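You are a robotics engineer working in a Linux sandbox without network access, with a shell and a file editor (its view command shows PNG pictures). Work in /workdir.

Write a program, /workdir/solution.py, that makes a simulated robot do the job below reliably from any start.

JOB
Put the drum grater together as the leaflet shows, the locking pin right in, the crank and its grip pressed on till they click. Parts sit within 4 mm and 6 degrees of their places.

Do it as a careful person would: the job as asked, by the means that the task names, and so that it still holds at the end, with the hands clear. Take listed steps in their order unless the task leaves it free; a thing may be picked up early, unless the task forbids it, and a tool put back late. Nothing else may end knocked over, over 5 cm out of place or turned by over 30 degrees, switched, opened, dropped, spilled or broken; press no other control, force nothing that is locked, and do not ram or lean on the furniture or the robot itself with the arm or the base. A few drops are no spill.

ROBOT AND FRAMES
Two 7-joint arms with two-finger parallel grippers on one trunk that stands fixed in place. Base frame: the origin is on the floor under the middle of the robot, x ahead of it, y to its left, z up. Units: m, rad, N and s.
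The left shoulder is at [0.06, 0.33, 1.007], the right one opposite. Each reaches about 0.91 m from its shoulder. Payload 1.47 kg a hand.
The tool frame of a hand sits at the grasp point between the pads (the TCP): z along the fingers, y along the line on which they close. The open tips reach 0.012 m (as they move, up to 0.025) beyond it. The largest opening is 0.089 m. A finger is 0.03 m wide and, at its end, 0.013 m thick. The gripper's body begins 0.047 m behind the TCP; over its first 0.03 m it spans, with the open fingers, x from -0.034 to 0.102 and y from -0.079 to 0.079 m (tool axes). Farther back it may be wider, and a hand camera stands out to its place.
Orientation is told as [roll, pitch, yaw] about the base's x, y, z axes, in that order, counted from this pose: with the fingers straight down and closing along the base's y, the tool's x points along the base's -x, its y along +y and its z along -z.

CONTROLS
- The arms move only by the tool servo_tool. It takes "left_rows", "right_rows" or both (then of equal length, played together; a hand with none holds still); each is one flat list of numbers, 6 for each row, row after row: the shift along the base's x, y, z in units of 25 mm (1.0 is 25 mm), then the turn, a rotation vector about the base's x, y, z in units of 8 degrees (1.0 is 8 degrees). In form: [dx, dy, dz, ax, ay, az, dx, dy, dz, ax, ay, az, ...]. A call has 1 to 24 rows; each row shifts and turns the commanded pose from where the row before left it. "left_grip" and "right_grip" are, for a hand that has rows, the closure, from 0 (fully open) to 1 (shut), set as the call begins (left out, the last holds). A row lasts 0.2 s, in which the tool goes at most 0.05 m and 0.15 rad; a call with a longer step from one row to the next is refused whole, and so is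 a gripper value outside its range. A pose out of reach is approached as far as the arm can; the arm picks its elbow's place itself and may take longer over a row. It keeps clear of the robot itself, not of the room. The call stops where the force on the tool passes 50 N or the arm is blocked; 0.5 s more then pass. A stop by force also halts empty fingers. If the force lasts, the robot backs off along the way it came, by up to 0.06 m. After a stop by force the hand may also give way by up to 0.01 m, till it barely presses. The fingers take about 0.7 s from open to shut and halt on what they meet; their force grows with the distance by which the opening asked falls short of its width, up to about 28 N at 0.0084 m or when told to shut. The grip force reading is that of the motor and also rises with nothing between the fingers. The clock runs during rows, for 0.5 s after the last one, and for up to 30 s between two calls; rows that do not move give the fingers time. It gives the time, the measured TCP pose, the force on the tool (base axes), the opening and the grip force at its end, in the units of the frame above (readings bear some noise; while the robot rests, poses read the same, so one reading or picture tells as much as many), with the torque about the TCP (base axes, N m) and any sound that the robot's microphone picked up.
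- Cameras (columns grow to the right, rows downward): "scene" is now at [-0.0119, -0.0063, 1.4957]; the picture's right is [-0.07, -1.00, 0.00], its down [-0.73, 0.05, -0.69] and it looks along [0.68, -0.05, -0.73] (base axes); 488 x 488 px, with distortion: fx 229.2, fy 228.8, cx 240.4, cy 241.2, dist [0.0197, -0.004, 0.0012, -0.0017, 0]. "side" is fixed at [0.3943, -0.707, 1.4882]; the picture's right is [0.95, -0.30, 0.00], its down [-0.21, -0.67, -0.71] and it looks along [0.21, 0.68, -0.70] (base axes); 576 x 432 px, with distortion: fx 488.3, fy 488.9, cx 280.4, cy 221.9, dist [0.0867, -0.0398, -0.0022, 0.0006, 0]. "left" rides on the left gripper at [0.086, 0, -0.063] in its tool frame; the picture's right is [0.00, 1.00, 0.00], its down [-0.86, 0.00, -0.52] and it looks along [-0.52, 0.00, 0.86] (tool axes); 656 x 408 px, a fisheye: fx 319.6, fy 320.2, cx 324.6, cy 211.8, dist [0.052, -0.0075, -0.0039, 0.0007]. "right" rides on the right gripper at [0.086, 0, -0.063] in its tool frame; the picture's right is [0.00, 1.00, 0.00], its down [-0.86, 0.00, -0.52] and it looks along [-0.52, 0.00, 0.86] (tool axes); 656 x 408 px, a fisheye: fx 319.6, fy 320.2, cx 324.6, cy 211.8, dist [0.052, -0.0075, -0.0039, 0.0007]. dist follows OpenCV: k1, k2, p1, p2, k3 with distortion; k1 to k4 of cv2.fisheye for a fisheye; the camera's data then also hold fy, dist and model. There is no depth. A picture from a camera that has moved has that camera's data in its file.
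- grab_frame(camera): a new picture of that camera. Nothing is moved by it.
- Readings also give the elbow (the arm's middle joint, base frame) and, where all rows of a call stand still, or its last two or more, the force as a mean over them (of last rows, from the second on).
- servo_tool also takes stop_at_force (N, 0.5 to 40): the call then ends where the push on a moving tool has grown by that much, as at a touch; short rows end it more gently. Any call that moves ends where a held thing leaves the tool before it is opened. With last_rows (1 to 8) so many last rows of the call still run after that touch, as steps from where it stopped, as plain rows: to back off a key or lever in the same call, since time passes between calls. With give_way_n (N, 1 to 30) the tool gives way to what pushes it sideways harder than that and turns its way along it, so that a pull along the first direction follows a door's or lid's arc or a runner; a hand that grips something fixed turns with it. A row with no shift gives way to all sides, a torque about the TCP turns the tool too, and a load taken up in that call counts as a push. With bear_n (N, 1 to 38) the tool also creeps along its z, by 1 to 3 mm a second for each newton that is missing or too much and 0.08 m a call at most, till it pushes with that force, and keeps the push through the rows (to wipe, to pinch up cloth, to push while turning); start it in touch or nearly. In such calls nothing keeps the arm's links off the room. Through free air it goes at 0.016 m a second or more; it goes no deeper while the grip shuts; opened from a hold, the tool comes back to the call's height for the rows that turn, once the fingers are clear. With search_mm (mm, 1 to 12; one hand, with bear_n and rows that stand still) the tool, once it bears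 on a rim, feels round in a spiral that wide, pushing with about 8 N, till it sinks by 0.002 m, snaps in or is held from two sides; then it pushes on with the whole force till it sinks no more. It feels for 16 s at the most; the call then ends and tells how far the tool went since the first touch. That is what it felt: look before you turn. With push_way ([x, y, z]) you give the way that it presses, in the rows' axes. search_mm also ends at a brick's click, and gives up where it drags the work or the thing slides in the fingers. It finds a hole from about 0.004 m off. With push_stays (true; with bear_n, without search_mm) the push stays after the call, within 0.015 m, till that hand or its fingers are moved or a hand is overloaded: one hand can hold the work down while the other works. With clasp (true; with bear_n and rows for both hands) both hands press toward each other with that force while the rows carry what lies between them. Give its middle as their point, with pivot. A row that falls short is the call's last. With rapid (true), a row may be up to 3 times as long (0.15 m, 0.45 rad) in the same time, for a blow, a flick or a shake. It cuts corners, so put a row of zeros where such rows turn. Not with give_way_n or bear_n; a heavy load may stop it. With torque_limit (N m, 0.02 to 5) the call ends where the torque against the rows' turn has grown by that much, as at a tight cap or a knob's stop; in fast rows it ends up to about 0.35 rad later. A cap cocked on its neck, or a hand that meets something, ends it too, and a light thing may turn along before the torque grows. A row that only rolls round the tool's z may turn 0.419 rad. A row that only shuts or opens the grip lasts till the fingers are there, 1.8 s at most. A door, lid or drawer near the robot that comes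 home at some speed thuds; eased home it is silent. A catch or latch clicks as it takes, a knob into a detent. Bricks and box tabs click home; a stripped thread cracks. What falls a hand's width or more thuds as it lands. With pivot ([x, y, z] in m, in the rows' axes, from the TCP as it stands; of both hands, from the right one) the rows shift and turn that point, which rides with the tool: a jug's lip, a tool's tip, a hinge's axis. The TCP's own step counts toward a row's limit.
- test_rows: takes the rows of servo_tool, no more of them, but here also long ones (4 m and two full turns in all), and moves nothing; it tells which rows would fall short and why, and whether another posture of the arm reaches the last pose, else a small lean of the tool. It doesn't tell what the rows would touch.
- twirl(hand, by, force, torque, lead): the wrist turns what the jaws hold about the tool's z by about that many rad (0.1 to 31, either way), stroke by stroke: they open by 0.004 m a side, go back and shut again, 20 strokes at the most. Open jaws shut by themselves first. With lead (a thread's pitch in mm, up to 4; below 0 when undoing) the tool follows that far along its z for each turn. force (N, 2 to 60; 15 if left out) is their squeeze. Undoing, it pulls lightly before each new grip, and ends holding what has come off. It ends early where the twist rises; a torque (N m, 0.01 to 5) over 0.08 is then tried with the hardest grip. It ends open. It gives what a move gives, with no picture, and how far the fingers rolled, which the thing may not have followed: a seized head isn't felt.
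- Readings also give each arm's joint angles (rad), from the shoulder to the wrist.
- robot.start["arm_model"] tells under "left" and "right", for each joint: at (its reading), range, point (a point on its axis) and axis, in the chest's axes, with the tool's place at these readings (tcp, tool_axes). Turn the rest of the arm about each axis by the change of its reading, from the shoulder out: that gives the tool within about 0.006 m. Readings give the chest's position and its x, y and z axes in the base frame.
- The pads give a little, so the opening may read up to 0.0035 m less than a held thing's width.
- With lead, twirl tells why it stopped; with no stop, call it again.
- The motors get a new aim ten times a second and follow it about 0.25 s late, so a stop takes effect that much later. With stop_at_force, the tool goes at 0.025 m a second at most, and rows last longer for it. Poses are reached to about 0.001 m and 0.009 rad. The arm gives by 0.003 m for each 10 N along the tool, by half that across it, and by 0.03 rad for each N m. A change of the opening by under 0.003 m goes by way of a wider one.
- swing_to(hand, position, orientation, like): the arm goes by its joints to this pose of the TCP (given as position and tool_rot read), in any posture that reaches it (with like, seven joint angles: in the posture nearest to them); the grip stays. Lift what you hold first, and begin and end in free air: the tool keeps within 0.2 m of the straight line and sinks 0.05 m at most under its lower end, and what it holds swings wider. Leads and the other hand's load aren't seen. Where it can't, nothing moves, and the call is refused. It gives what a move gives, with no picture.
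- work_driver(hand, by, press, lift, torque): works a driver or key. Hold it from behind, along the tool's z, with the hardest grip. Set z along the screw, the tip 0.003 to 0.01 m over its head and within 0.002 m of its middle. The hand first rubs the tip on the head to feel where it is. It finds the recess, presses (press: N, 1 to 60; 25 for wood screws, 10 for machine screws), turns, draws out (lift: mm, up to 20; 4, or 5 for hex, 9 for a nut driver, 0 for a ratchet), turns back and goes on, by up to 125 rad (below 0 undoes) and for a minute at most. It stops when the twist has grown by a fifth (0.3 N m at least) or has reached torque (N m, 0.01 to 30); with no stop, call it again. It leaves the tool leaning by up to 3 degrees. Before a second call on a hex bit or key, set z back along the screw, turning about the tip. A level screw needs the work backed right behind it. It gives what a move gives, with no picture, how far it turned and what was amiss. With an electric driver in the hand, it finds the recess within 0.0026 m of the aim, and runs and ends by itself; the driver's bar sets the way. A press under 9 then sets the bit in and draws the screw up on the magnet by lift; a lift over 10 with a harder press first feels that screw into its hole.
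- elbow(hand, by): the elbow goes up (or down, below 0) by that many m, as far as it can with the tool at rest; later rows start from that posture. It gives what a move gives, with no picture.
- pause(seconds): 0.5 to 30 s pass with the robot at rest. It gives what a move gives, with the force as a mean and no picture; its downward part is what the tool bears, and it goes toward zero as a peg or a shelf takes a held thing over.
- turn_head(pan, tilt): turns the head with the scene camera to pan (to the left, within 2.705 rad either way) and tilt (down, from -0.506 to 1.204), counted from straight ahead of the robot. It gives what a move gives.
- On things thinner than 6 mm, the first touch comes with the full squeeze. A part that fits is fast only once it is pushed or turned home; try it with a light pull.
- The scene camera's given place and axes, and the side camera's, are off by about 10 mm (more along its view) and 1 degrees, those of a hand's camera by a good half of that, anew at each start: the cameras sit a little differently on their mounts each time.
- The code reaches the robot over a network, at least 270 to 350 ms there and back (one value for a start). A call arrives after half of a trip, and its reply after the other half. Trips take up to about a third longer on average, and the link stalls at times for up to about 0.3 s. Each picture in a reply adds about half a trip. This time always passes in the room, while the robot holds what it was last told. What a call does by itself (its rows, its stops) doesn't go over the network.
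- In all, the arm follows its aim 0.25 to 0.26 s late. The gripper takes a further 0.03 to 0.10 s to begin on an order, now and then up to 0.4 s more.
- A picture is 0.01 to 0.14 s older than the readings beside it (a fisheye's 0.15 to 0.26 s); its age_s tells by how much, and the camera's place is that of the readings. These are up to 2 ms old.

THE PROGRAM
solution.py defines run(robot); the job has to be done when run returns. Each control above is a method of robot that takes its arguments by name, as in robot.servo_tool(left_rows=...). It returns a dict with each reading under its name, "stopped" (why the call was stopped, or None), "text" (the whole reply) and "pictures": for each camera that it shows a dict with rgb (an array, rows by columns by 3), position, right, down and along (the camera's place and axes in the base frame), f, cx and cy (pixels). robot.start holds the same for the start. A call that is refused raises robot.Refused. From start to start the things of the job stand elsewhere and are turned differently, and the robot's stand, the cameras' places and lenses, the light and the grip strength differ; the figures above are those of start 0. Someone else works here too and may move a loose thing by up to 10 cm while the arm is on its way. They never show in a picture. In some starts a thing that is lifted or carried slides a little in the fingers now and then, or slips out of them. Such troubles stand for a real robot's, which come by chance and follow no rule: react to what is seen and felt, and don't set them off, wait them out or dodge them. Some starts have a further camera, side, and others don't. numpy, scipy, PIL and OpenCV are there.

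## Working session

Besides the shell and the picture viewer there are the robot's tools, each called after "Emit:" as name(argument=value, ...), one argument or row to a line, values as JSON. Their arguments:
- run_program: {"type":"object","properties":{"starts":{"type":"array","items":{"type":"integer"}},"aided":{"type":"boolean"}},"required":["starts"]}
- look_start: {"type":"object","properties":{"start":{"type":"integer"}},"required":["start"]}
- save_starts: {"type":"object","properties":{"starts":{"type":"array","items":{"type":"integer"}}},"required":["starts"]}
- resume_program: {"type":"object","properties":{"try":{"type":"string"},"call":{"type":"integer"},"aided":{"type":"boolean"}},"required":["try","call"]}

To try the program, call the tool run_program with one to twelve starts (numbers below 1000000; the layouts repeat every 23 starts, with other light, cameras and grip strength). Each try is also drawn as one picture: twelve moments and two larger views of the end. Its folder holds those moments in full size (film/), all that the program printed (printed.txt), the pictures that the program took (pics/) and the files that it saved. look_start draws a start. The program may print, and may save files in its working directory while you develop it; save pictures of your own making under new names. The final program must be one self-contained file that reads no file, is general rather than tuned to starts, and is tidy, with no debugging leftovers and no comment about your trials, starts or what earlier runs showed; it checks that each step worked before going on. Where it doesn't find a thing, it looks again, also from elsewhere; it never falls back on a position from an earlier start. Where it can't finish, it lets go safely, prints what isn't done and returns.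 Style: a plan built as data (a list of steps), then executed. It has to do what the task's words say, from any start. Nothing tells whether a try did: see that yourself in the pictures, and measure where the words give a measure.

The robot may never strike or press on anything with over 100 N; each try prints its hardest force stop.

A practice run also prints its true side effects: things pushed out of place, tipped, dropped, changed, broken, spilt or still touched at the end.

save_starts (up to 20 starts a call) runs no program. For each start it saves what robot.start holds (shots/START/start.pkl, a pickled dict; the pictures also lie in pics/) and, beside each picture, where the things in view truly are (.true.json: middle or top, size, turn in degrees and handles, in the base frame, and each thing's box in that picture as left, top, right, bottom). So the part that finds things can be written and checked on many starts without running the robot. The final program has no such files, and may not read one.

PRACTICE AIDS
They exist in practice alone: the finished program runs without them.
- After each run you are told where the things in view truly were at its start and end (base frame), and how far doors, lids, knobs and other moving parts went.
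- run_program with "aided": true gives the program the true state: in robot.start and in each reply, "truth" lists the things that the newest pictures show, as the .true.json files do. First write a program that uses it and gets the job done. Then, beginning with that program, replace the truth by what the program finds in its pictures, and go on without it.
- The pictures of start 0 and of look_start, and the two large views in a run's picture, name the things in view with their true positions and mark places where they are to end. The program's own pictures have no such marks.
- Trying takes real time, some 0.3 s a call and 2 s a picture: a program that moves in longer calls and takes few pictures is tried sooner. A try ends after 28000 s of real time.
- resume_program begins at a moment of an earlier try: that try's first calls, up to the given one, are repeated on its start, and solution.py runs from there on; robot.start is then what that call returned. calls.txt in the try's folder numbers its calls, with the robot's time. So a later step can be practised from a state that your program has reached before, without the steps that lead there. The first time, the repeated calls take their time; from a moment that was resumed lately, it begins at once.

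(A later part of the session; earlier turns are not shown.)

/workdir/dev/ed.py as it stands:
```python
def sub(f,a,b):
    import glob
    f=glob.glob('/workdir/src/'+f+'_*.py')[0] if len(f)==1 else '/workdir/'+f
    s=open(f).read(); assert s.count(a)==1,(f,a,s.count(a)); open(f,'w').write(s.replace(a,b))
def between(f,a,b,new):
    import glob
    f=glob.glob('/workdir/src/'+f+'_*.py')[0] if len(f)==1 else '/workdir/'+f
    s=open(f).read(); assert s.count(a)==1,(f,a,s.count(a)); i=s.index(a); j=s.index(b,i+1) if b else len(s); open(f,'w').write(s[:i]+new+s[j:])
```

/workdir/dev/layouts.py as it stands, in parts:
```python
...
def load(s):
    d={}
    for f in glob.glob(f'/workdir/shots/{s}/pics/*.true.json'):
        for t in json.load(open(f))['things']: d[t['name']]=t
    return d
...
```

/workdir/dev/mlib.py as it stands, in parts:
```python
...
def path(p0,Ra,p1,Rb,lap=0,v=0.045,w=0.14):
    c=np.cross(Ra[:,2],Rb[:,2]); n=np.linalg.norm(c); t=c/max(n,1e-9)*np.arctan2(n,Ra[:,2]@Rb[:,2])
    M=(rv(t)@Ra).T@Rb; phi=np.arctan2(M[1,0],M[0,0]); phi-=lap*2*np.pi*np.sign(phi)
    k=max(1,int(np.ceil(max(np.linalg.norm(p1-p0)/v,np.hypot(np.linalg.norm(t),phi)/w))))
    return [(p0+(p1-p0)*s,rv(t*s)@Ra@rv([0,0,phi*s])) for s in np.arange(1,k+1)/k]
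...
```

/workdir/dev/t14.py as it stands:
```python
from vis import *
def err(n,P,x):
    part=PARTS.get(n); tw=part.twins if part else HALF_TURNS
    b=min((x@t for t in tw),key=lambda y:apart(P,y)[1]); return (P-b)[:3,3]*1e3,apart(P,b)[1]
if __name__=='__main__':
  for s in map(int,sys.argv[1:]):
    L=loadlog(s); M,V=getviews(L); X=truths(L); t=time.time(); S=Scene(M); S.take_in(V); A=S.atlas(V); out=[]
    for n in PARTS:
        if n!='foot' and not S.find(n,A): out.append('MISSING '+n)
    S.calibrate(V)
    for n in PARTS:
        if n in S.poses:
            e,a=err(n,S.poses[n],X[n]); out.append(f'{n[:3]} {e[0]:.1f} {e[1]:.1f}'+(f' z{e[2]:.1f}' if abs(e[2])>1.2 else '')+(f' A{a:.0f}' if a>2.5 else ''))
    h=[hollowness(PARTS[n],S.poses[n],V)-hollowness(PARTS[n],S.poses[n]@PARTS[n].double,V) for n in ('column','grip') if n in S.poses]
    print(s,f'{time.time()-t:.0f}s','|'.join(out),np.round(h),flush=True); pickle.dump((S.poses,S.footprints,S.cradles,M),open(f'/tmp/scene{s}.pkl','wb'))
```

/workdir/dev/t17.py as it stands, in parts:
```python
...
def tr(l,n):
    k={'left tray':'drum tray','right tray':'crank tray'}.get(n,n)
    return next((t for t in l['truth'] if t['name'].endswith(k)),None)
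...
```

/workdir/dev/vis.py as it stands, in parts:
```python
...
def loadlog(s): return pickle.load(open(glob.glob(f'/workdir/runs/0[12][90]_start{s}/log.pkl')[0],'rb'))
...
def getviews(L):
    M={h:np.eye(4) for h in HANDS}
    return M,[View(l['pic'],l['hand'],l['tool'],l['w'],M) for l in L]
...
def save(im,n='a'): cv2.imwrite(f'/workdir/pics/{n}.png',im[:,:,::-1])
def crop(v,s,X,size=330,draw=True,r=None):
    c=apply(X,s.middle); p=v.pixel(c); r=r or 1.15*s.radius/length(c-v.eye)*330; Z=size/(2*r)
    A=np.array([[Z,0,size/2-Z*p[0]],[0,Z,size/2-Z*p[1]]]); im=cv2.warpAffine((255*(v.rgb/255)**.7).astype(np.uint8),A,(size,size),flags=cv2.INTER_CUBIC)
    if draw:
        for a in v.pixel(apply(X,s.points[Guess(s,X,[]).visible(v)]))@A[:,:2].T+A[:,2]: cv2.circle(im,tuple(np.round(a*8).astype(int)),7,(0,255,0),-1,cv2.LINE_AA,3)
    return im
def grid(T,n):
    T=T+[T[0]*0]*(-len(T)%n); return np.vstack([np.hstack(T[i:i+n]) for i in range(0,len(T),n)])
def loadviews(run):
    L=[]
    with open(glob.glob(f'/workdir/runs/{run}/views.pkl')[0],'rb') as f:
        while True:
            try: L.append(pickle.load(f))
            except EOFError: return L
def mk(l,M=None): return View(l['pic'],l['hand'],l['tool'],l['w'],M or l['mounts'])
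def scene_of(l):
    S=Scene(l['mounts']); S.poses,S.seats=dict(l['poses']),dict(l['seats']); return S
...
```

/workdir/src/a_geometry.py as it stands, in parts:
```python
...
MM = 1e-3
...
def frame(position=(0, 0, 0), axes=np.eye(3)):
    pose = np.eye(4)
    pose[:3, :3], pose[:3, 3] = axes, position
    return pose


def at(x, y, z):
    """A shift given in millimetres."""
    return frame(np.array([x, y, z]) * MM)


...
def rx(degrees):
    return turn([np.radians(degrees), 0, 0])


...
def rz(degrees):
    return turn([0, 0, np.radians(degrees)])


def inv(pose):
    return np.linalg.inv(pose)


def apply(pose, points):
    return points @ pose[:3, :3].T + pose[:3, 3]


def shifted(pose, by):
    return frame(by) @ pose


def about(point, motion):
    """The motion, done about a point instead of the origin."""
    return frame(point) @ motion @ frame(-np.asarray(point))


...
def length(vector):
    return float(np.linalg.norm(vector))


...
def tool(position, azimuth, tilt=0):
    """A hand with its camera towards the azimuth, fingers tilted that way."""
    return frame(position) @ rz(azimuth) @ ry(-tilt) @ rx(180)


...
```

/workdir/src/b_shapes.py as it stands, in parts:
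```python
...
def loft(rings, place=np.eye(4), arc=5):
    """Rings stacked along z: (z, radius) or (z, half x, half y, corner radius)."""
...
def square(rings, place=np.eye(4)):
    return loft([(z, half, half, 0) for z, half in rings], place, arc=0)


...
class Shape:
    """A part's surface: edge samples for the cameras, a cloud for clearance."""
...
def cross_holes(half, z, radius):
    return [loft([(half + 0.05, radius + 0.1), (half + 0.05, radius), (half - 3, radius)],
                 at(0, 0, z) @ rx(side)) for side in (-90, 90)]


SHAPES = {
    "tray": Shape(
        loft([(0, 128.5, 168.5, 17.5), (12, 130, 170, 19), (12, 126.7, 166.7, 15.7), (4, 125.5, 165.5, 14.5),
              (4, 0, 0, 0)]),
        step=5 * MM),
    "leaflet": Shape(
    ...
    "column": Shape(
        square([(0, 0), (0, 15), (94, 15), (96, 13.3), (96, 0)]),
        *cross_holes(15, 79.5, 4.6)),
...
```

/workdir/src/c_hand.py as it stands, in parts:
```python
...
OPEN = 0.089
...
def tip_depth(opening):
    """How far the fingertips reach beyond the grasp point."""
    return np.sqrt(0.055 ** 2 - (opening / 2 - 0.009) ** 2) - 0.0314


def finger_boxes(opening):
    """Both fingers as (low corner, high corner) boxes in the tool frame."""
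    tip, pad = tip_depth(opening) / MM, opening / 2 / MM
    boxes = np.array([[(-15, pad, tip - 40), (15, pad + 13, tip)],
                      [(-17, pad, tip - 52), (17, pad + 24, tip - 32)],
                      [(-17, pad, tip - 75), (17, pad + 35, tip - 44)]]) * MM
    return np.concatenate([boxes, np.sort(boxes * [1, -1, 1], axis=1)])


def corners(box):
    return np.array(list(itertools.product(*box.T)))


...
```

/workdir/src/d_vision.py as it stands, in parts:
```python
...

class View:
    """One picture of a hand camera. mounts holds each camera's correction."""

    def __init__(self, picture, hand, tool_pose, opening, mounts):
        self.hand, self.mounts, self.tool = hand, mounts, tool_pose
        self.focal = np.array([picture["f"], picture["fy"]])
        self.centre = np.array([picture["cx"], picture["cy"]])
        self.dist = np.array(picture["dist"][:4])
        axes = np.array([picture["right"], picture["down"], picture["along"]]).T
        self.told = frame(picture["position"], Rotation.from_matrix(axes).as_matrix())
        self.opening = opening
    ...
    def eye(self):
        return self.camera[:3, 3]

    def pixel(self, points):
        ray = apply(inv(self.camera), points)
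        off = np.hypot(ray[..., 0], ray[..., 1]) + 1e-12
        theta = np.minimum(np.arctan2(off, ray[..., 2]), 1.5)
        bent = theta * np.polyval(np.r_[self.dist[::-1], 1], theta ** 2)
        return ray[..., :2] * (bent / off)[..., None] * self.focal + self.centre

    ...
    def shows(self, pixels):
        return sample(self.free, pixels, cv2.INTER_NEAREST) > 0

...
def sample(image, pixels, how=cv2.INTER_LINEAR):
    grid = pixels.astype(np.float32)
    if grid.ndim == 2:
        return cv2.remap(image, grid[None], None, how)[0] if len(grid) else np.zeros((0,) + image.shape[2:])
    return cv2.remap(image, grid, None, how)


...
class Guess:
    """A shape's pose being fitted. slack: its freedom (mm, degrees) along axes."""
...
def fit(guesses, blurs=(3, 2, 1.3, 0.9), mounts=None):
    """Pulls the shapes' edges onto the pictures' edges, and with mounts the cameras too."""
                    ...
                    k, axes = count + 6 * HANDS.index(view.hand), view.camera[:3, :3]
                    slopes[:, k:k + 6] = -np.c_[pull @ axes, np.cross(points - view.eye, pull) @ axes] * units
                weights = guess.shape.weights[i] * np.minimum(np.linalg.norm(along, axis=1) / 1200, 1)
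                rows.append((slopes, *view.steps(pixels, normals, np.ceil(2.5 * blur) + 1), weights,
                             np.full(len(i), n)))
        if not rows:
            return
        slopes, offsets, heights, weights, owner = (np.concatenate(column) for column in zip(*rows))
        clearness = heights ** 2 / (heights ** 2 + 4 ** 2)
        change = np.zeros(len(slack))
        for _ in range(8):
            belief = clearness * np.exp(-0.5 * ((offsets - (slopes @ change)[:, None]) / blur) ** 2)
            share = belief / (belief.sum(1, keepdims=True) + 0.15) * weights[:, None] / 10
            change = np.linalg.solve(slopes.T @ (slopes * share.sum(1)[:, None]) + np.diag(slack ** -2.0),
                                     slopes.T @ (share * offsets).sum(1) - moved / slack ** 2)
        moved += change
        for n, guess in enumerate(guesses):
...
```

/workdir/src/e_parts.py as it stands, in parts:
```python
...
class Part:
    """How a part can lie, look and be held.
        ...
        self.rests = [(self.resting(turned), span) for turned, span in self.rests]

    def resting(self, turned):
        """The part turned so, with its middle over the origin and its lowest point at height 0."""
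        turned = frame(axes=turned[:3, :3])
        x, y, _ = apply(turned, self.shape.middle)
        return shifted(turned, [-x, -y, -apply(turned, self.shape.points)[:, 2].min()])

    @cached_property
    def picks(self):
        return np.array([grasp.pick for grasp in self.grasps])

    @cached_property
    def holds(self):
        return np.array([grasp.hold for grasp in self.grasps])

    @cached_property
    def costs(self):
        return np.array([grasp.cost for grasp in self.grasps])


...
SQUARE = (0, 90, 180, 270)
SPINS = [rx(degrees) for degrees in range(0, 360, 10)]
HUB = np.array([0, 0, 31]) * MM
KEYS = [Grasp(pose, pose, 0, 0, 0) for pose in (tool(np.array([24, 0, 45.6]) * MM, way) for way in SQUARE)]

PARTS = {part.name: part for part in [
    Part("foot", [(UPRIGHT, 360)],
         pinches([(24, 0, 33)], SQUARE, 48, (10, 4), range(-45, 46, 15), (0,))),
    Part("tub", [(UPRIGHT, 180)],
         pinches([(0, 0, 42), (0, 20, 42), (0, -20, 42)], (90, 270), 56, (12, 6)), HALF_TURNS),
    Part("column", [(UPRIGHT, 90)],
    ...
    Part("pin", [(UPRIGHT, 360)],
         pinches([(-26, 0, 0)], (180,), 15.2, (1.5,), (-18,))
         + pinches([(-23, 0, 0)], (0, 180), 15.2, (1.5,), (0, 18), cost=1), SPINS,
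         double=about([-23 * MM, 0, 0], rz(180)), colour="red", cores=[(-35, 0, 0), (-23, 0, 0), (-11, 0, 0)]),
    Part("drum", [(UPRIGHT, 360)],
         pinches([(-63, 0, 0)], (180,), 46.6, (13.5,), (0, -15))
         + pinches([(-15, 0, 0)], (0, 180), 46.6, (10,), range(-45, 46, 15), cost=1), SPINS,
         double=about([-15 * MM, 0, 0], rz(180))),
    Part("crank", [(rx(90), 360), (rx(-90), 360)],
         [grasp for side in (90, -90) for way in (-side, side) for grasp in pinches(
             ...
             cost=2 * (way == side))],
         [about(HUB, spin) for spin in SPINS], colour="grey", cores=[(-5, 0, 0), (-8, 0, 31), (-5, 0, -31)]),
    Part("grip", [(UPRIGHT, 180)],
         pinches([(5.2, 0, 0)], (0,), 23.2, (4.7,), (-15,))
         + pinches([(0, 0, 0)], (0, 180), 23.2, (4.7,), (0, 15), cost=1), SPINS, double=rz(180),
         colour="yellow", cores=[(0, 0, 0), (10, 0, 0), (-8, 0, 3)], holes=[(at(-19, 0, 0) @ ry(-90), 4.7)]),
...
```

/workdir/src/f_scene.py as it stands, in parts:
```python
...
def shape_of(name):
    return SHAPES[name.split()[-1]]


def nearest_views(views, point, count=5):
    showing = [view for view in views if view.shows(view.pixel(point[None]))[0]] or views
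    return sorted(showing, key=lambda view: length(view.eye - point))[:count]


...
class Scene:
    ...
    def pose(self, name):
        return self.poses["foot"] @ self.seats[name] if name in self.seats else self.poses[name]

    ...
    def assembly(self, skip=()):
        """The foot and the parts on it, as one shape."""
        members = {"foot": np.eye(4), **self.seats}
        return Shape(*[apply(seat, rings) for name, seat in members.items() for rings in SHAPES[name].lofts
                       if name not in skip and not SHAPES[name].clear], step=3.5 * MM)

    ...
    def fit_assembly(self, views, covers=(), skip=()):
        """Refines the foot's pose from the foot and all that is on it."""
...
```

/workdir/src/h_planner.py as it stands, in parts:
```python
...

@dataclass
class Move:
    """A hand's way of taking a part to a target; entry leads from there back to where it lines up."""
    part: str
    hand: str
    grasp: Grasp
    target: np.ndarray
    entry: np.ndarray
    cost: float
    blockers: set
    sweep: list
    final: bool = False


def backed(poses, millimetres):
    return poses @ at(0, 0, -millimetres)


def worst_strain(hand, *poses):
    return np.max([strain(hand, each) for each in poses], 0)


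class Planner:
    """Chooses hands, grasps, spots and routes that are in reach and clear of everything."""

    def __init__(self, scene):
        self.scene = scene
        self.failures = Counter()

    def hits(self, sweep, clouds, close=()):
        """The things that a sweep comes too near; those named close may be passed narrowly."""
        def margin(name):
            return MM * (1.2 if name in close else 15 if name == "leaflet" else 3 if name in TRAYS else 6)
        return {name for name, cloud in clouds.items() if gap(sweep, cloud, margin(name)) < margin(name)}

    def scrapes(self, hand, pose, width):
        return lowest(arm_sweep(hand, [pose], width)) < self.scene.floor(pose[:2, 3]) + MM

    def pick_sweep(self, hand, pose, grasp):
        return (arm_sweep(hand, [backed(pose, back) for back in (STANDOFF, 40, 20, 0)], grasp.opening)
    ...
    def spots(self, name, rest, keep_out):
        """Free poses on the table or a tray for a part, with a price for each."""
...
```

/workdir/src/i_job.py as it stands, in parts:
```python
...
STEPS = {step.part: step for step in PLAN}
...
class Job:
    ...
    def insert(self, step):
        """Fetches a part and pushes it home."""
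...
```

```bash
cd /workdir; ls runs/023_start8 runs/023_start8/film; cat runs/023_start8/printed.txt | tail; cat dev/t18.py; python - <<'E'
import sys; sys.path.insert(0,'dev')
from vis import *
L=loadviews('023_start8'); print(L[-1]['truth'])
E
```

```text
runs/023_start8:
calls.txt
film
film.png
log.txt
pics
printed.txt
solution.py
state_0_foot.pkl
state_113_housing.pkl
state_134_pin.pkl
state_155_drum.pkl
state_175_crank.pkl
state_219_grip.pkl
state_259_hopper.pkl
state_277_pusher.pkl
state_52_tub.pkl
state_95_column.pkl
views.pkl

runs/023_start8/film:
00_0s.png
01_24s.png
02_69s.png
03_94s.png
04_143s.png
05_184s.png
06_220s.png
07_278s.png
08_348s.png
09_432s.png
10_514s.png
11_630s.png
The grater is put together.
from t17 import *
def miss(M,T,h):
    out=[]
    for p in ([0,0,.11],[0,0,.25]):
        p=np.array(p); q=apply(inv(M[h])@T[h],p); out.append((q[:2]/q[2]*p[2])*1e3)
    return f'{out[0]}{out[1]} z{(M[h]-T[h])[2,3]*1e3:.1f}'
np.set_printoptions(precision=1)
for run in sys.argv[1:]:
    L=loadviews(run); T={h:m.copy() for h,m in L[10]['mounts'].items()}; G,N=sightings(L,T); fit(G+N,(4,3,2,1.5,1.1,.9,.9),T)
    print(run,'survey',*[miss(L[10]['mounts'],T,h) for h in HANDS])
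    for tags in (('approach',),('approach','take')):
        M={h:m.copy() for h,m in L[10]['mounts'].items()}; V=[mk(l,M) for l in L[:10]]
        G={n:Guess(shape_of(n),p,nearest_views(V,p[:3,3],8)) for n,p in L[10]['poses'].items() if n!='leaflet'}; done=set(); cnt=Counter()
        for l in L[10:]:
            w=l['tag'].split()
            if w and w[0] in tags and w[1] in G and (w[0],w[1]) not in done:
                n=w[1]; t=tr(l,n); done.add((w[0],n))
                if t and length(G[n].centre-t['centre'])<0.006:
                    G[n].views.append(mk(l,M)); h=l['hand']
                    if w[0]==tags[-1] and cnt[h]<4:
                        cnt[h]+=1; t0=time.time(); fit(list(G.values()),(3,2,1.3,.9),M); print('   ',tags[-1][:4],h[0],n,miss(M,T,h),f'{time.time()-t0:.1f}s',flush=True)
[{'name': 'grater foot', 'centre': [0.537, -0.033, 0.762], 'size': [0.2, 0.13, 0.044], 'yaw': -96.0, 'tilt': 0, 'foot_top_z': [0.74, 0.784]}, {'name': 'catch tub', 'centre': [0.543, 0.024, 0.781], 'size': [0.056, 0.108, 0.05], 'yaw': -96.0, 'tilt': 0, 'foot_top_z': [0.756, 0.806]}, {'name': 'grater column', 'centre': [0.535, -0.058, 0.804], 'size': [0.03, 0.03, 0.096], 'yaw': 83.0, 'tilt': 0, 'foot_top_z': [0.756, 0.852]}, {'name': 'grater housing', 'centre': [0.535, -0.058, 0.88], 'size': [0.088, 0.058, 0.12], 'yaw': -97.0, 'tilt': 0, 'foot_top_z': [0.82, 0.94]}, {'name': 'locking pin', 'centre': [0.518, -0.056, 0.835], 'size': [0.015, 0.015, 0.082], 'yaw': -98.0, 'tilt': 92, 'foot_top_z': [0.826, 0.845]}, {'name': 'grater drum', 'centre': [0.535, -0.056, 0.885], 'size': [0.046, 0.046, 0.135], 'yaw': 173.0, 'tilt': 90, 'foot_top_z': [0.861, 0.908]}, {'name': 'feed hopper', 'centre': [0.534, -0.059, 0.944], 'size': [0.092, 0.058, 0.034], 'yaw': 83.0, 'tilt': 0, 'foot_top_z':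 [0.927, 0.961]}, {'name': 'food pusher', 'centre': [0.535, -0.059, 0.949], 'size': [0.035, 0.035, 0.082], 'yaw': -98.0, 'tilt': 1, 'foot_top_z': [0.908, 0.99]}, {'name': 'grater crank', 'centre': [0.527, -0.127, 0.854], 'size': [0.085, 0.023, 0.046], 'yaw': -13.0, 'tilt': 90, 'foot_top_z': [0.811, 0.897]}, {'name': 'crank grip', 'centre': [0.525, -0.147, 0.823], 'size': [0.023, 0.023, 0.038], 'yaw': -7.0, 'tilt': 90, 'foot_top_z': [0.807, 0.839]}, {'name': 'drum tray', 'centre': [0.631, 0.292, 0.746], 'size': [0.26, 0.34, 0.012], 'yaw': -89.0, 'tilt': 0, 'foot_top_z': [0.74, 0.752]}, {'name': 'crank tray', 'centre': [0.645, -0.344, 0.746], 'size': [0.26, 0.34, 0.012], 'yaw': -82.0, 'tilt': 0, 'foot_top_z': [0.74, 0.752]}]
```

```bash
cd /workdir; python - <<'E'
import sys; sys.path.insert(0,'dev')
from ed import *
sub('d',"clearness = heights ** 2 / (heights ** 2 + 4 ** 2)","clearness = heights ** 2 / (heights ** 2 + FAINT ** 2)")
sub('d',"\n\nclass View:","\nFAINT = 4\n\n\nclass View:")
E
cat > dev/t19.py <<'E'
from vis import *
import vis, collections
from t17 import tr
R=collections.defaultdict(list); rng=np.random.default_rng(0)
for run in sorted(glob.glob('/workdir/runs/02[23]_*')):
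    L=loadviews(run.split('/')[-1]); done=set()
    for l in L[10:]:
        w=l['tag'].split()
        if w and w[0]=='approach' and w[1] in l['poses'] and w[1] not in done:
            n=w[1]; t=tr(l,n); p=l['poses'][n]
            if not t or length(apply(p,shape_of(n).middle)-t['centre'])>0.005: continue
            done.add(n); v=mk(l); row=[]
            g=v.tone.mean(2); noise=np.median(np.abs(g[:,1:]-g[:,:-1])[v.free[:,1:]>0])
            for F in (4,2.5,1.5):
                vis.FAINT=F
                a=Guess(SHAPES[n],p,[v]); fit([a],(4,2.5,1.5,1)); fs=[]
                for k in range(4):
                    b=Guess(SHAPES[n],shifted(p,apply(rz(90*k+45),np.array([.045,0,0])))@rz(rng.uniform(0,360)),[v]); fit([b],(4,2.5,1.5,1)); fs.append(b.score)
                row+=[a.score,max(fs)]
            R[n].append(row+[noise])
for n,r in R.items():
    r=np.array(r); print(n,len(r),'true min',r[:,0:6:2].min(0),'mean',r[:,0:6:2].mean(0),'false max',r[:,1:6:2].max(0),'mean',r[:,1:6:2].mean(0),'minmargin',(r[:,0:6:2]-r[:,1:6:2]).min(0),'noise',r[:,6].min().round(2),r[:,6].max().round(2))
E
cd dev; OPENBLAS_NUM_THREADS=1 python t19.py
```

```text
tub 12 true min [0.31 0.43 0.54] mean [0.49 0.58 0.65] false max [0.22 0.32 0.33] mean [0.14 0.18 0.26] minmargin [0.22 0.23 0.3 ] noise 0.36 0.49
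column 9 true min [0.48 0.55 0.59] mean [0.63 0.69 0.72] false max [0.28 0.33 0.4 ] mean [0.21 0.28 0.34] minmargin [0.25 0.29 0.32] noise 0.34 0.53
housing 9 true min [0.52 0.55 0.58] mean [0.62 0.65 0.66] false max [0.3  0.27 0.36] mean [0.21 0.24 0.33] minmargin [0.3  0.28 0.23] noise 0.35 0.61
pin 9 true min [0.52 0.55 0.57] mean [0.66 0.69 0.7 ] false max [0.41 0.41 0.54] mean [0.24 0.31 0.32] minmargin [0.24 0.29 0.15] noise 0.37 0.46
drum 9 true min [0.4  0.48 0.55] mean [0.52 0.6  0.65] false max [0.35 0.51 0.52] mean [0.27 0.39 0.41] minmargin [0.1  0.07 0.15] noise 0.37 0.41
crank 8 true min [0.71 0.74 0.75] mean [0.76 0.79 0.8 ] false max [0.18 0.25 0.41] mean [0.15 0.19 0.27] minmargin [0.55 0.5  0.36] noise 0.35 0.55
foot 9 true min [0.61 0.65 0.68] mean [0.66 0.7  0.73] false max [0.21 0.43 0.33] mean [0.15 0.22 0.28] minmargin [0.44 0.28 0.39] noise 0.43 0.52
grip 3 true min [0.69 0.72 0.73] mean [0.7  0.73 0.74] false max [0.26 0.29 0.33] mean [0.18 0.23 0.29] minmargin [0.43 0.43 0.4 ] noise 0.36 0.42
hopper 3 true min [0.5  0.54 0.56] mean [0.59 0.64 0.67] false max [0.22 0.3  0.36] mean [0.15 0.22 0.32] minmargin [0.38 0.34 0.25] noise 0.32 0.37
pusher 2 true min [0.67 0.71 0.73] mean [0.68 0.71 0.74] false max [0.22 0.29 0.34] mean [0.21 0.27 0.32] minmargin [0.47 0.43 0.4 ] noise 0.43 0.45
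```

```bash
cd /workdir/dev; cat t14.py; cat > t20.py <<'E'
from vis import *
for s in range(23,46):
    L=loadlog(s); M,V=getviews(L); poses,_,_,MM_=pickle.load(open(f'/tmp/scene{s}.pkl','rb')); M.update(MM_); out=[]; fr=[]
    for v in nearest_views(V,poses['crank'][:3,3],4):
        lum=v.rgb.mean(2); med=np.median(lum[v.free>0]); px=v.pixel(apply(poses['crank'],np.array(PARTS['crank'].cores)*MM))
        out+=list(sample(lum,px[v.shows(px)])/med); fr.append([(lum[v.free>0]<t*med).mean() for t in (.45,.6)])
    print(s,np.percentile(out,[10,50,90]),np.mean(fr,0),end=' | ')
E
OPENBLAS_NUM_THREADS=1 python t20.py
```

```text
from vis import *
def err(n,P,x):
    part=PARTS.get(n); tw=part.twins if part else HALF_TURNS
    b=min((x@t for t in tw),key=lambda y:apart(P,y)[1]); return (P-b)[:3,3]*1e3,apart(P,b)[1]
if __name__=='__main__':
  for s in map(int,sys.argv[1:]):
    L=loadlog(s); M,V=getviews(L); X=truths(L); t=time.time(); S=Scene(M); S.take_in(V); A=S.atlas(V); out=[]
    for n in PARTS:
        if n!='foot' and not S.find(n,A): out.append('MISSING '+n)
    S.calibrate(V)
    for n in PARTS:
        if n in S.poses:
            e,a=err(n,S.poses[n],X[n]); out.append(f'{n[:3]} {e[0]:.1f} {e[1]:.1f}'+(f' z{e[2]:.1f}' if abs(e[2])>1.2 else '')+(f' A{a:.0f}' if a>2.5 else ''))
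    h=[hollowness(PARTS[n],S.poses[n],V)-hollowness(PARTS[n],S.poses[n]@PARTS[n].double,V) for n in ('column','grip') if n in S.poses]
    print(s,f'{time.time()-t:.0f}s','|'.join(out),np.round(h),flush=True); pickle.dump((S.poses,S.footprints,S.cradles,M),open(f'/tmp/scene{s}.pkl','wb'))
23 [0.39 0.48 0.6 ] [0.05 0.19] | 24 [0.4  0.49 0.78] [0.03 0.08] | 25 [0.42 0.5  0.57] [0.04 0.1 ] | 26 [0.4  0.44 0.59] [0.04 0.13] | 27 [0.39 0.44 0.69] [0.05 0.11] | 28 [0.3  0.41 0.53] [0.05 0.1 ] | 29 [0.37 0.51 0.59] [0.04 0.13] | 30 [0.39 0.42 0.57] [0.04 0.1 ] | 31 [0.34 0.4  0.44] [0.05 0.13] | 32 [0.4  0.48 0.55] [0.04 0.13] | 33 [0.38 0.4  0.52] [0.04 0.12] | 34 [0.41 0.47 0.56] [0.05 0.11] | 35 [0.4  0.46 0.5 ] [0.04 0.11] | 36 [0.38 0.46 0.55] [0.06 0.21] | 37 [0.33 0.39 0.46] [0.05 0.15] | 38 [0.35 0.5  0.66] [0.05 0.13] | 39 [0.36 0.43 0.67] [0.03 0.11] | 40 [0.29 0.41 0.54] [0.05 0.09] | 41 [0.31 0.35 0.45] [0.05 0.1 ] | 42 [0.39 0.5  0.65] [0.03 0.07] | 43 [0.32 0.48 0.61] [0.06 0.13] | 44 [0.38 0.43 0.55] [0.06 0.15] | 45 [0.36 0.45 0.6 ] [0.03 0.07] | 
```

```bash
cd /workdir/dev; python - <<'E'
from ed import *
sub('d',"FAINT = 4","FAINT = 2.5")
between('c','def finger_boxes','def corners','''def finger_boxes(opening):
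    """Both fingers as (low corner, high corner) boxes in the tool frame."""
    tip, pad = tip_depth(opening) / MM, opening / 2 / MM
    boxes = np.array([[(-half_width, pad, tip - end), (half_width, pad + thickness, tip - start)]
                      for start, end, half_width, thickness in FINGER]) * MM
    return np.concatenate([boxes, np.sort(boxes * [1, -1, 1], axis=1)])


''')
sub('c',"PALM =","FINGER = ((0, 14, 15, 13), (14, 22, 15, 17), (22, 32, 15, 22), (32, 44, 17, 28), (44, 75, 17, 35))\nPALM =")
E
cat > t21.py <<'E'
from vis import *
from t17 import tr
import collections
np.set_printoptions(precision=1)
MATE=dict(housing='column',pin='housing',drum='housing',hopper='housing',pusher='housing',column='foot',tub='foot')
R=collections.defaultdict(list)
for run in sys.argv[1:]:
    L=loadviews(run)
    M={h:m.copy() for h,m in L[10]['mounts'].items()}; V=[mk(l,M) for l in L[:10]]
    G={n:Guess(shape_of(n),p,nearest_views(V,p[:3,3],8)) for n,p in L[10]['poses'].items() if n!='leaflet'}; done=set(); cnt=Counter(); seen=set()
    for l in L[10:]:
        w=l['tag'].split(); h=l['hand']
        if w and w[0]=='approach' and w[1] in G and w[1] not in done:
            n=w[1]; t=tr(l,n); done.add(n)
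            if t and length(G[n].centre-t['centre'])<0.006 and cnt[h]<3:
                G[n].views.append(mk(l,M)); cnt[h]+=1; fit(list(G.values()),(3,2,1.3,.9),M)
        if w and w[0]=='line_up' and w[1] in MATE and w[1] not in seen:
            n=w[1]; m=MATE[n]; S=scene_of(l); hold0=l['loads'][h][1]
            if length((l['tool']@hold0)[:2,3]-S.poses['foot'][:2,3])>0.16 or not tr(l,m) or not tr(l,n): continue
            seen.add(n); row=[]
            way=S.poses['foot'][:3,:3]@STEPS[n].way; ax=S.poses['foot'][:3,:3]
            for MM_ in (l['mounts'],M):
                v=mk(l,MM_); S=scene_of(l); pads=np.array([0,0,tip_depth(v.opening)-0.012])
                for zs in (2,0.5):
                    g=Guess(SHAPES[n],v.tool@hold0,[v],slack=(2,.5,zs,.7,2,1),axes=v.tool[:3,:3],pivot=apply(inv(hold0),pads)); fit([g],(6,4,3,2,1.3,1))
                    eh=apply(g.pose,SHAPES[n].middle)-tr(l,n)['centre']
                    S=scene_of(l); S.fit_assembly([v],covers=[(n,g.pose)]); ea=apply(S.pose(m),SHAPES[m].middle)-tr(l,m)['centre']
                    cov=np.vstack([apply(g.pose,SHAPES[n].triangles)]*(n!='tub')+[apply(S.poses['foot'],S.assembly([m]).triangles)]*(m!='foot')+[np.zeros((0,3,3))])
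                    b=Guess(SHAPES[m],S.pose(m),[v],slack=(1.2,1.2,.01,.2,.2,1.5),axes=ax,covers=cov); fit([b],(3,2,1.3,1)); eb=apply(b.pose,SHAPES[m].middle)-tr(l,m)['centre']
                    for e in (eh-ea,eh-eb): row.append(length(e-way*(e@way))*1e3)
            R[n].append(row)
for n,r in R.items(): r=np.array(r); print(n,len(r),'rms',np.sqrt((r**2).mean(0)),'max',r.max(0))
E
export OPENBLAS_NUM_THREADS=1; echo "cols: oldcal[z2 asm, z2 mate, z.5 asm, z.5 mate] newcal[...]"; (python t21.py 022_start17 022_start11 022_start18 022_start4 021_start17 023_start2 > /tmp/a.txt &  python t21.py 023_start8 023_start9 023_start6 023_start5 023_start3 > /tmp/b.txt; wait); cat /tmp/a.txt /tmp/b.txt
```

```text
cols: oldcal[z2 asm, z2 mate, z.5 asm, z.5 mate] newcal[...]Traceback (most recent call last):
  File "/workdir/dev/t21.py", line 28, in <module>
    cov=np.vstack([apply(g.pose,SHAPES[n].triangles)]*(n!='tub')+[apply(S.poses['foot'],S.assembly([m]).triangles)]*(m!='foot')+[np.zeros((0,3,3))])
                                                                                        ~~~~~~~~~~^^^^^
  File "/workdir/src/f_scene.py", line 63, in assembly
    return Shape(*[apply(seat, rings) for name, seat in members.items() for rings in SHAPES[name].lofts
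                   if name not in skip and not SHAPES[name].clear], step=3.5 * MM)
  File "/workdir/src/b_shapes.py", line 50, in __init__
    edges = np.vstack([e.reshape(-1, 4, 3) for e in edges])
    return _nx.concatenate(arrs, 0, dtype=dtype, casting=casting)
           ~~~~~~~~~~~~~~~^^^^^^^^^^^^^^^^^^^^^^^^^^^^^^^^^^^^^^^
ValueError: need at least one array to concatenate
Traceback (most recent call last):
  File "/workdir/dev/t21.py", line 28, in <module>
    cov=np.vstack([apply(g.pose,SHAPES[n].triangles)]*(n!='tub')+[apply(S.poses['foot'],S.assembly([m]).triangles)]*(m!='foot')+[np.zeros((0,3,3))])
                                                                                        ~~~~~~~~~~^^^^^
  File "/workdir/src/f_scene.py", line 63, in assembly
    return Shape(*[apply(seat, rings) for name, seat in members.items() for rings in SHAPES[name].lofts
  File "/workdir/src/b_shapes.py", line 50, in __init__
    edges = np.vstack([e.reshape(-1, 4, 3) for e in edges])
ValueError: need at least one array to concatenate
```

```bash
cd /workdir/dev; python - <<'E'
from ed import *
sub('dev/t21.py',"+[apply(S.poses['foot'],S.assembly([m]).triangles)]*(m!='foot')+","+([apply(S.poses['foot'],S.assembly([m]).triangles)] if m!='foot' else [])+")
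E
export OPENBLAS_NUM_THREADS=1; echo "cols: oldcal[z2 asm, z2 mate, z.5 asm, z.5 mate] newcal[...]"; (python t21.py 022_start17 022_start11 022_start18 022_start4 021_start17 023_start2 > /tmp/a.txt &  python t21.py 023_start8 023_start9 023_start6 023_start5 023_start3 > /tmp/b.txt; wait); cat /tmp/a.txt /tmp/b.txt
```

```text
cols: oldcal[z2 asm, z2 mate, z.5 asm, z.5 mate] newcal[...]
tub 6 rms [1.4 1.4 1.4 1.4 1.3 1.4 1.3 1.3] max [2.3 2.4 2.4 2.5 2.3 2.4 2.4 2.4]
column 6 rms [1.  1.1 1.  1.  1.2 1.2 1.1 1.1] max [1.5 1.5 1.8 1.8 1.9 1.9 1.8 1.8]
housing 6 rms [2.4 2.4 2.1 2.  2.3 2.2 2.3 2.3] max [4.5 4.5 4.1 4.1 4.6 4.6 4.1 4.1]
pin 5 rms [1.  1.2 0.9 1.1 1.1 1.3 1.  1.2] max [1.6 1.7 1.3 1.6 1.6 1.7 1.3 1.5]
drum 5 rms [1.  1.  1.4 1.4 1.  1.  0.9 0.9] max [1.6 1.6 2.3 2.3 1.6 1.6 1.3 1.3]
hopper 2 rms [1.4 0.7 1.4 0.7 1.2 0.8 1.2 0.8] max [1.8 0.9 2.  0.8 1.5 1.  1.5 1. ]
pusher 1 rms [0.2 0.6 0.2 0.8 0.3 0.5 0.  0.6] max [0.2 0.6 0.2 0.8 0.3 0.5 0.  0.6]
tub 4 rms [1.6 1.6 3.1 3.1 1.6 1.6 3.1 3.1] max [2.1 2.1 5.7 5.7 2.  2.  5.6 5.7]
column 4 rms [1.5 1.5 1.4 1.4 1.4 1.4 1.3 1.3] max [1.9 2.  2.  2.1 1.8 1.8 1.8 1.8]
housing 4 rms [1.4 1.3 1.3 1.2 1.4 1.3 1.4 1.2] max [2.1 2.  1.9 1.7 2.4 2.2 2.2 2. ]
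pin 4 rms [0.8 0.8 0.7 0.6 0.7 0.8 0.7 0.7] max [1.  0.9 0.9 1.  1.  0.9 0.9 1. ]
drum 3 rms [0.7 0.7 0.9 0.9 0.8 0.8 0.9 0.9] max [1.1 1.1 1.1 1.1 1.2 1.2 1.3 1.3]
hopper 1 rms [0.5 0.3 0.5 0.3 0.4 0.1 0.4 0.1] max [0.5 0.3 0.5 0.3 0.4 0.1 0.4 0.1]
pusher 1 rms [0.8 0.  0.6 0.3 0.9 0.1 0.8 0. ] max [0.8 0.  0.6 0.3 0.9 0.1 0.8 0. ]
```

```bash
cd /workdir/dev; cat > t22.py <<'E'
from vis import *
from t17 import tr
np.set_printoptions(precision=1)
for n in sys.argv[1:]:
  for run in sorted(glob.glob('/workdir/runs/02[23]_*')):
    L=loadviews(run.split('/')[-1])
    for k,l in enumerate(L):
        w=l['tag'].split(); h=l['hand']
        if w[:2]==['line_up',n] and tr(l,n):
            v=mk(l); hold0=l['loads'][h][1]; pads=np.array([0,0,tip_depth(v.opening)-0.012]); t=tr(l,n)
            e=lambda P:v.tool[:3,:3].T@(apply(P,SHAPES[n].middle)-t['centre'])*1e3
            out=f"{run[-8:]} #{k} {n} tooltilt{np.degrees(np.arccos(-v.tool[2,2])):.0f} ttilt{t['tilt']} w{v.opening*1e3:.1f} prior{e(v.tool@hold0)}"
            for zs in (2,0.5):
                g=Guess(SHAPES[n],v.tool@hold0,[v],slack=(2,.5,zs,.7,2,1),axes=v.tool[:3,:3],pivot=apply(inv(hold0),pads)); fit([g],(6,4,3,2,1.3,1)); out+=f' {e(g.pose)} s{g.score:.2f} t{np.degrees(np.arccos(g.pose[2,2])):.1f}'
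            print(out); break
E
OPENBLAS_NUM_THREADS=1 python t22.py tub housing column
```

```text
_start11 #20 tub tooltilt0 ttilt0 w55.6 prior[-1.7 -0.5  0.5] [-2.5  0.3  1.3] s0.67 t0.3 [-2.4  0.3  1.1] s0.67 t0.3
_start17 #13 tub tooltilt15 ttilt0 w55.6 prior[-0.  -0.6 -0.2] [-1.8 -0.2  0.8] s0.60 t0.7 [-1.9  0.2 -0.5] s0.67 t0.9
_start18 #11 tub tooltilt30 ttilt0 w55.5 prior[-0.4 -0.2 -0. ] [-1.  -1.1  0.2] s0.75 t0.9 [-1.  -1.1  0.1] s0.74 t0.9
2_start4 #11 tub tooltilt30 ttilt0 w55.8 prior[0.5 0.3 0.3] [-0.2 -0.   2. ] s0.56 t1.7 [0.2 0.1 1.2] s0.51 t2.0
3_start0 #14 tub tooltilt0 ttilt24 w61.9 prior[-1.1  4.4  0.6] [0.1 4.2 1.9] s0.23 t2.6 [0.7 4.2 0.9] s0.23 t3.0
3_start1 #14 tub tooltilt0 ttilt19 w58.8 prior[-1.7 -4.9 -2.5] [-3.  -3.   0.4] s0.29 t1.2 [-2.3 -3.2 -2.4] s0.24 t1.9
3_start2 #14 tub tooltilt0 ttilt0 w55.7 prior[-1.3 -0.2  0.7] [-1.2  0.3  0.8] s0.60 t0.3 [-1.2  0.3  0.8] s0.60 t0.3
3_start5 #14 tub tooltilt0 ttilt1 w55.0 prior[-1.9 -0.5  5.5] [-1.9 -0.5  0.5] s0.56 t1.2 [-5.8 -0.7  4.3] s0.45 t3.1
3_start6 #14 tub tooltilt0 ttilt0 w55.6 prior[-1.6  0.1 -0.6] [-2.6  0.3 -0.6] s0.61 t1.0 [-2.6  0.4 -0.7] s0.61 t1.0
3_start8 #22 tub tooltilt15 ttilt1 w55.8 prior[-0.5 -0.2 -0.6] [-0.5  0.2  0.4] s0.65 t1.1 [-0.3  0.2 -0. ] s0.63 t1.0
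3_start9 #14 tub tooltilt15 ttilt0 w55.6 prior[-2.2 -0.1 -0.1] [-2.5  0.2 -0.4] s0.61 t0.9 [-2.5  0.2 -0.3] s0.60 t0.9
_start11 #26 housing tooltilt0 ttilt0 w44.0 prior[-0.9  0.4 -0.3] [ 0.7  0.6 -0.3] s0.62 t0.3 [ 0.7  0.6 -0.3] s0.61 t0.2
_start17 #19 housing tooltilt15 ttilt0 w44.1 prior[ 0.1  0.2 -0.2] [-0.3  0.6 -0.4] s0.63 t0.7 [-0.3  0.7 -0.3] s0.63 t0.8
_start18 #17 housing tooltilt0 ttilt0 w44.1 prior[ 0.9  1.2 -0.1] [ 0.3  0.1 -0.5] s0.68 t0.7 [ 0.3  0.1 -0.4] s0.68 t0.7
2_start4 #17 housing tooltilt15 ttilt1 w43.9 prior[ 0.1 -0.1  0.3] [ 1.   1.3 -3.1] s0.60 t1.2 [-0.3  1.3  0.2] s0.56 t1.4
3_start2 #24 housing tooltilt45 ttilt1 w44.3 prior[ 1.4 -0.3 -3.5] [-0.   0.8 -0.8] s0.70 t2.5 [ 2.5  0.2 -0.5] s0.52 t4.3
3_start5 #22 housing tooltilt15 ttilt0 w44.0 prior[-1.3  0.2  0.9] [-0.9  0.9 -0.3] s0.70 t0.9 [-0.9  0.9  0.1] s0.69 t0.8
3_start6 #22 housing tooltilt0 ttilt0 w43.9 prior[ 0.8  0.9 -0.6] [ 0.2  1.  -1.8] s0.69 t0.2 [-0.   1.  -1.1] s0.65 t0.0
3_start8 #30 housing tooltilt0 ttilt1 w44.1 prior[-1.2  0.7  0.1] [-1.8  0.9  0.8] s0.69 t0.4 [-1.7  0.9 -0.1] s0.70 t0.7
3_start9 #22 housing tooltilt45 ttilt0 w43.9 prior[-0.5 -0.6  0. ] [-0.2  0.  -0.2] s0.71 t0.8 [-0.4  0.   0.2] s0.72 t0.8
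_start11 #23 column tooltilt0 ttilt0 w30.0 prior[-0.7  0.4  0.6] [-2.4  0.5  1.2] s0.68 t0.2 [-2.   0.4  0.7] s0.65 t0.2
_start17 #16 column tooltilt0 ttilt1 w30.1 prior[-1.  -0.  -3.5] [-1.2  0.   0.4] s0.70 t0.8 [ 1.5 -0.4 -3.2] s0.58 t2.2
_start18 #14 column tooltilt0 ttilt0 w30.2 prior[-0.3  0.  -0.4] [-1.6 -0.2  0.6] s0.76 t0.5 [-1.1 -0.2 -0.1] s0.68 t0.3
2_start4 #14 column tooltilt15 ttilt1 w29.9 prior[-0.8  0.2  0.1] [-1.1 -0.2  0.9] s0.74 t0.4 [-0.6 -0.1  0.3] s0.70 t0.3
3_start2 #18 column tooltilt0 ttilt0 w30.1 prior[-1.4  0.3  0.4] [-3.3  0.3  1.5] s0.65 t0.1 [-2.7  0.3  0.8] s0.58 t0.2
3_start5 #18 column tooltilt15 ttilt1 w30.0 prior[0.1 0.2 0.2] [-1.8  0.1  0.1] s0.57 t0.3 [-1.9  0.1  0.2] s0.58 t0.3
3_start6 #18 column tooltilt0 ttilt0 w30.1 prior[-0.6 -0.1  0.1] [-2.2  0.3  0.2] s0.81 t0.2 [-2.1  0.3  0.1] s0.80 t0.2
3_start8 #26 column tooltilt0 ttilt1 w30.2 prior[-0.8 -0.1  0.7] [-3.1 -0.2  1.4] s0.77 t0.2 [-2.7 -0.2  1. ] s0.72 t0.1
3_start9 #18 column tooltilt0 ttilt0 w30.0 prior[-1.4  0.  -0.1] [-1.9 -0.2 -0. ] s0.79 t0.3 [-1.8 -0.2 -0.1] s0.79 t0.3
```

```bash
cd /workdir/dev; cat > t23.py <<'E'
from vis import *
from t17 import tr
np.set_printoptions(precision=2)
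import os
def recal(run):
    f=f'/tmp/cal_{run}.pkl'
    if os.path.exists(f): return pickle.load(open(f,'rb'))
    L=loadviews(run); M={h:m.copy() for h,m in L[10]['mounts'].items()}; V=[mk(l,M) for l in L[:10]]
    G={n:Guess(shape_of(n),p,nearest_views(V,p[:3,3],8)) for n,p in L[10]['poses'].items() if n!='leaflet'}; done=set()
    for l in L[10:]:
        w=l['tag'].split()
        if w and w[0]=='approach' and w[1] in G and w[1] not in done:
            n=w[1]; t=tr(l,n); done.add(n)
            if t and length(G[n].centre-t['centre'])<0.006: G[n].views.append(mk(l,M))
    fit(list(G.values()),(3,2,1.3,.9,.9),M); pickle.dump(M,open(f,'wb')); return M
def cases(n):
    out=[]
    for run in sorted(glob.glob('/workdir/runs/02[23]_*')):
        run=run.split('/')[-1]; L=loadviews(run)
        for k,l in enumerate(L):
            w=l['tag'].split(); h=l['hand']
            if w[:2]==['line_up',n] and tr(l,n) and not (n=='tub' and tr(l,n)['tilt']>5):
                out.append((mk(l,recal(run)),l['loads'][h][1],tr(l,n))); break
    return out
def test(C,shape,label):
    E=[];S=[]
    for v,hold0,t in C:
        pads=np.array([0,0,tip_depth(v.opening)-0.012])
        g=Guess(shape,v.tool@hold0,[v],slack=(2,.5,2,.7,2,1),axes=v.tool[:3,:3],pivot=apply(inv(hold0),pads)); fit([g],(6,4,3,2,1.3,1))
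        E.append(v.tool[:3,:3].T@(apply(g.pose,shape.middle)-t['centre'])*1e3); S.append(g.score)
    print(label,len(C),'mean',np.mean(E,0),'sd',np.std(E,0),'score',np.mean(S).round(3),flush=True)
if __name__=='__main__':
    C=cases('column')
    for r in (0,1,2,3): test(C,Shape(loft([(0,0,0,0),(0,15,15,r),(94,15,15,r),(96,13.3,13.3,r*.8),(96,0,0,0)],arc=3 if r else 0),*cross_holes(15,79.5,4.6)),f'column r{r}')
    for n in ('tub','housing','pin','drum','crank','grip','hopper','pusher'): test(cases(n),SHAPES[n],n)
    C=cases('column')
    save(grid([crop(v,SHAPES['column'],v.tool@h,330,False) for v,h,t in C[:6]],3))
E
OPENBLAS_NUM_THREADS=1 python t23.py
```

```text
column r0 9 mean [-1.55 -0.02  0.85] sd [0.76 0.2  0.6 ] score 0.722
column r1 9 mean [-1.4  -0.12  0.72] sd [0.69 0.36 0.71] score 0.778
column r2 9 mean [-0.78 -0.11  0.2 ] sd [0.59 0.38 0.58] score 0.706
column r3 9 mean [ 0.07 -0.11 -0.08] sd [1.02 0.4  0.55] score 0.644
tub 9 mean [-0.84 -0.18  0.35] sd [0.75 0.47 0.53] score 0.629
housing 9 mean [ 0.38  0.46 -0.63] sd [0.72 0.47 1.02] score 0.667
pin 9 mean [-0.41  0.06 -0.18] sd [0.74 0.27 0.52] score 0.565
drum 8 mean [ 0.67  0.23 -0.3 ] sd [0.7  0.64 0.33] score 0.601
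crank 7 mean [-0.59  0.07  0.2 ] sd [0.55 0.4  0.57] score 0.728
grip 3 mean [-0.59 -0.26 -1.54] sd [0.53 0.15 1.79] score 0.503
hopper 3 mean [ 0.59  0.93 -0.14] sd [0.75 0.18 0.19] score 0.619
pusher 2 mean [ 1.39 -0.14 -1.47] sd [1.33 0.59 1.51] score 0.716
```

```bash
cd /workdir/dev; python - <<'E'
from ed import *
sub('b',"square([(0, 0), (0, 15), (94, 15), (96, 13.3), (96, 0)]),","loft([(0, 0, 0, 0), (0, 15, 15, 1.3), (94, 15, 15, 1.3), (96, 13.3, 13.3, 1), (96, 0, 0, 0)], arc=3),")
between('e','@dataclass\nclass Grasp','@dataclass\nclass Part','''@dataclass
class Grasp:
    """The tool's pose in the part's frame. A rough grasp will do to shift the part, not to fit it."""
    pose: np.ndarray
    width: float
    opening: float
    cost: float = 0
    rough: bool = False

    def fits(self, opening):
        """Whether fingers that shut to this opening have the part between them."""
        return -3.5 * MM < opening - self.width < (11 if self.rough else 2.2) * MM


def pinches(spots, azimuths, width, bites, tilts=range(-180, 180, 15), rolls=(0, -12, 12, -24, 24),
            place=np.eye(4), cost=0, rough=False):
    """Grasps with the pads on a spot and the tips a bite beyond it; first listed is best."""
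    found = []
    for spot, azimuth, bite, tilt, roll in itertools.product(spots, azimuths, bites, tilts, rolls):
        pads = place @ tool(np.array(spot) * MM, azimuth, tilt) @ rx(roll)
        price = (cost + 0.03 * length(np.subtract(spot, spots[0])) + 0.12 * (bites[0] - bite)
                 + (3 + abs(roll) / 6 if roll else 0))
        found.append(Grasp(pads @ at(0, 0, bite - tip_depth(width * MM) / MM), width * MM,
                           min(OPEN, (width + 14 + 0.7 * abs(roll)) * MM), price, rough or roll != 0))
    return found


def crank_pinches(side):
    """Grasps on the crank's arm as it lies on one side; to fit it, the hand keeps away from the hub."""
    spot, place, found = [(-4.8, 8.5 * side, 0)], rx(-90 * side), []
    for way in (1, -1):
        azimuth, cost = [-90 * side * way], 1 - way
        found += pinches(spot, azimuth, 11, (6,), (0,), place=place, cost=cost)
        found += pinches(spot, azimuth, 11, (5,), (15 * way,), place=place, cost=cost)
        found += pinches(spot, azimuth, 11, (4, 0), (-30, -15, 15, 30), place=place, cost=2, rough=True)
    return found


''')
between('e','    @cached_property\n    def picks','    @cached_property\n    def costs','''    @cached_property
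    def tools(self):
        return np.array([grasp.pose for grasp in self.grasps])

    @cached_property
    def rough(self):
        return np.array([grasp.rough for grasp in self.grasps])

''')
sub('e',"KEYS = [Grasp(pose, pose, 0, 0, 0) for pose in (tool(np.array([24, 0, 45.6]) * MM, way) for way in SQUARE)]","KEYS = [Grasp(tool(np.array([24, 0, 45.6]) * MM, way), 0, 0) for way in SQUARE]")
sub('e',"range(-45, 46, 15), (0,))),","range(-45, 46, 15), (0,), rough=True)),")
sub('e',"""pinches([(-26, 0, 0)], (180,), 15.2, (1.5,), (-18,))
         + pinches([(-23, 0, 0)], (0, 180), 15.2, (1.5,), (0, 18), cost=1), SPINS,""","""pinches([(-26, 0, 0)], (180,), 15.2, (1.5,), (-18,), (0,))
         + pinches([(-23, 0, 0)], (0, 180), 15.2, (1.5,), (0, 18), (0,), cost=1), SPINS,""")
sub('e',"""pinches([(-63, 0, 0)], (180,), 46.6, (13.5,), (0, -15))
""","""pinches([(-63, 0, 0)], (180,), 46.6, (13.5,), (0, -15), (0,))
""")
between('e','    Part("crank"','         [about(HUB','''    Part("crank", [(rx(90), 360), (rx(-90), 360)], crank_pinches(1) + crank_pinches(-1),
''')
sub('e',"""pinches([(5.2, 0, 0)], (0,), 23.2, (4.7,), (-15,))
         + pinches([(0, 0, 0)], (0, 180), 23.2, (4.7,), (0, 15), cost=1), SPINS, double=rz(180),""","""pinches([(5.2, 0, 0)], (0,), 23.2, (4,), (-15,), (0,))
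         + pinches([(0, 0, 0)], (0, 180), 23.2, (3,), (0, 15), (0,), cost=1), SPINS, double=rz(180),""")
E
grep -n "\.hold\b\|\.pick\b\|holds\|picks" ../src/*.py | wc -l; grep -n "grip" ../runs/023_start2/log.txt | head -8 | cut -c1-200
```

```text
23
6:  3     7s     . servo lx24 p[ 525.5  360.7 1066.1] F[-0.1 -0.1  0.8] w88.7 rx24 p[ 560.1 -190.9 1011.3] F[-0.6  0.2 -0.6] w88.8 {'left_grip': 0.0, 'right_grip': 0.0} 
7:  4    11s     . servo lx16 p[ 562.8  191.5 1011.6] F[ 0.  -0.6 -0.7] w88.7 rx16 p[ 560.1 -191.  1011.4] F[ 0.3 -0.5 -1.1] w88.8 {'left_grip': 0.0, 'right_grip': 0.0} 
10: 10    17s     . servo lx11 p[ 686.5  162.9 1008.3] F[ 0.1 -0.6 -0.3] w88.7 rx11 p[ 688.3 -165.6 1009.8] F[-0.5 -0.1  0.4] w88.8 {'left_grip': 0.0, 'right_grip': 0.0} 
13: 16    23s     . servo lx9 p[ 684.8  420.6 1010.9] F[-0.7  0.2  0.4] w88.7 rx9 p[ 684.3 -416.1 1007.3] F[ 0.1  0.3 -0.2] w88.8 {'left_grip': 0.0, 'right_grip': 0.0} 
16: 22    29s     . servo lx8 p[ 469.2  410.2 1007.7] F[-0.2 -0.2 -0.1] w88.7 rx8 p[ 469.  -412.8 1009.2] F[-0.1 -0.4 -0.3] w88.8 {'left_grip': 0.0, 'right_grip': 0.0} 
25: 25    31s     find grip  -> True err[ 0.5  0.5 -0.3] yaw-0.3 tilt90 (truth of 25) [1s]
30: 27    68s     . servo rx22 p[648.5 -37.4 852.2] F[ 0.1 -0.7  1.1] w0.2 {'right_grip': 1.0} 
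40: 36    95s   . servo rx1 p[539.4 -15.6 783.9] F[ 1.  -1.3  0.6] w0.2 {'right_grip': 1.0} 
```

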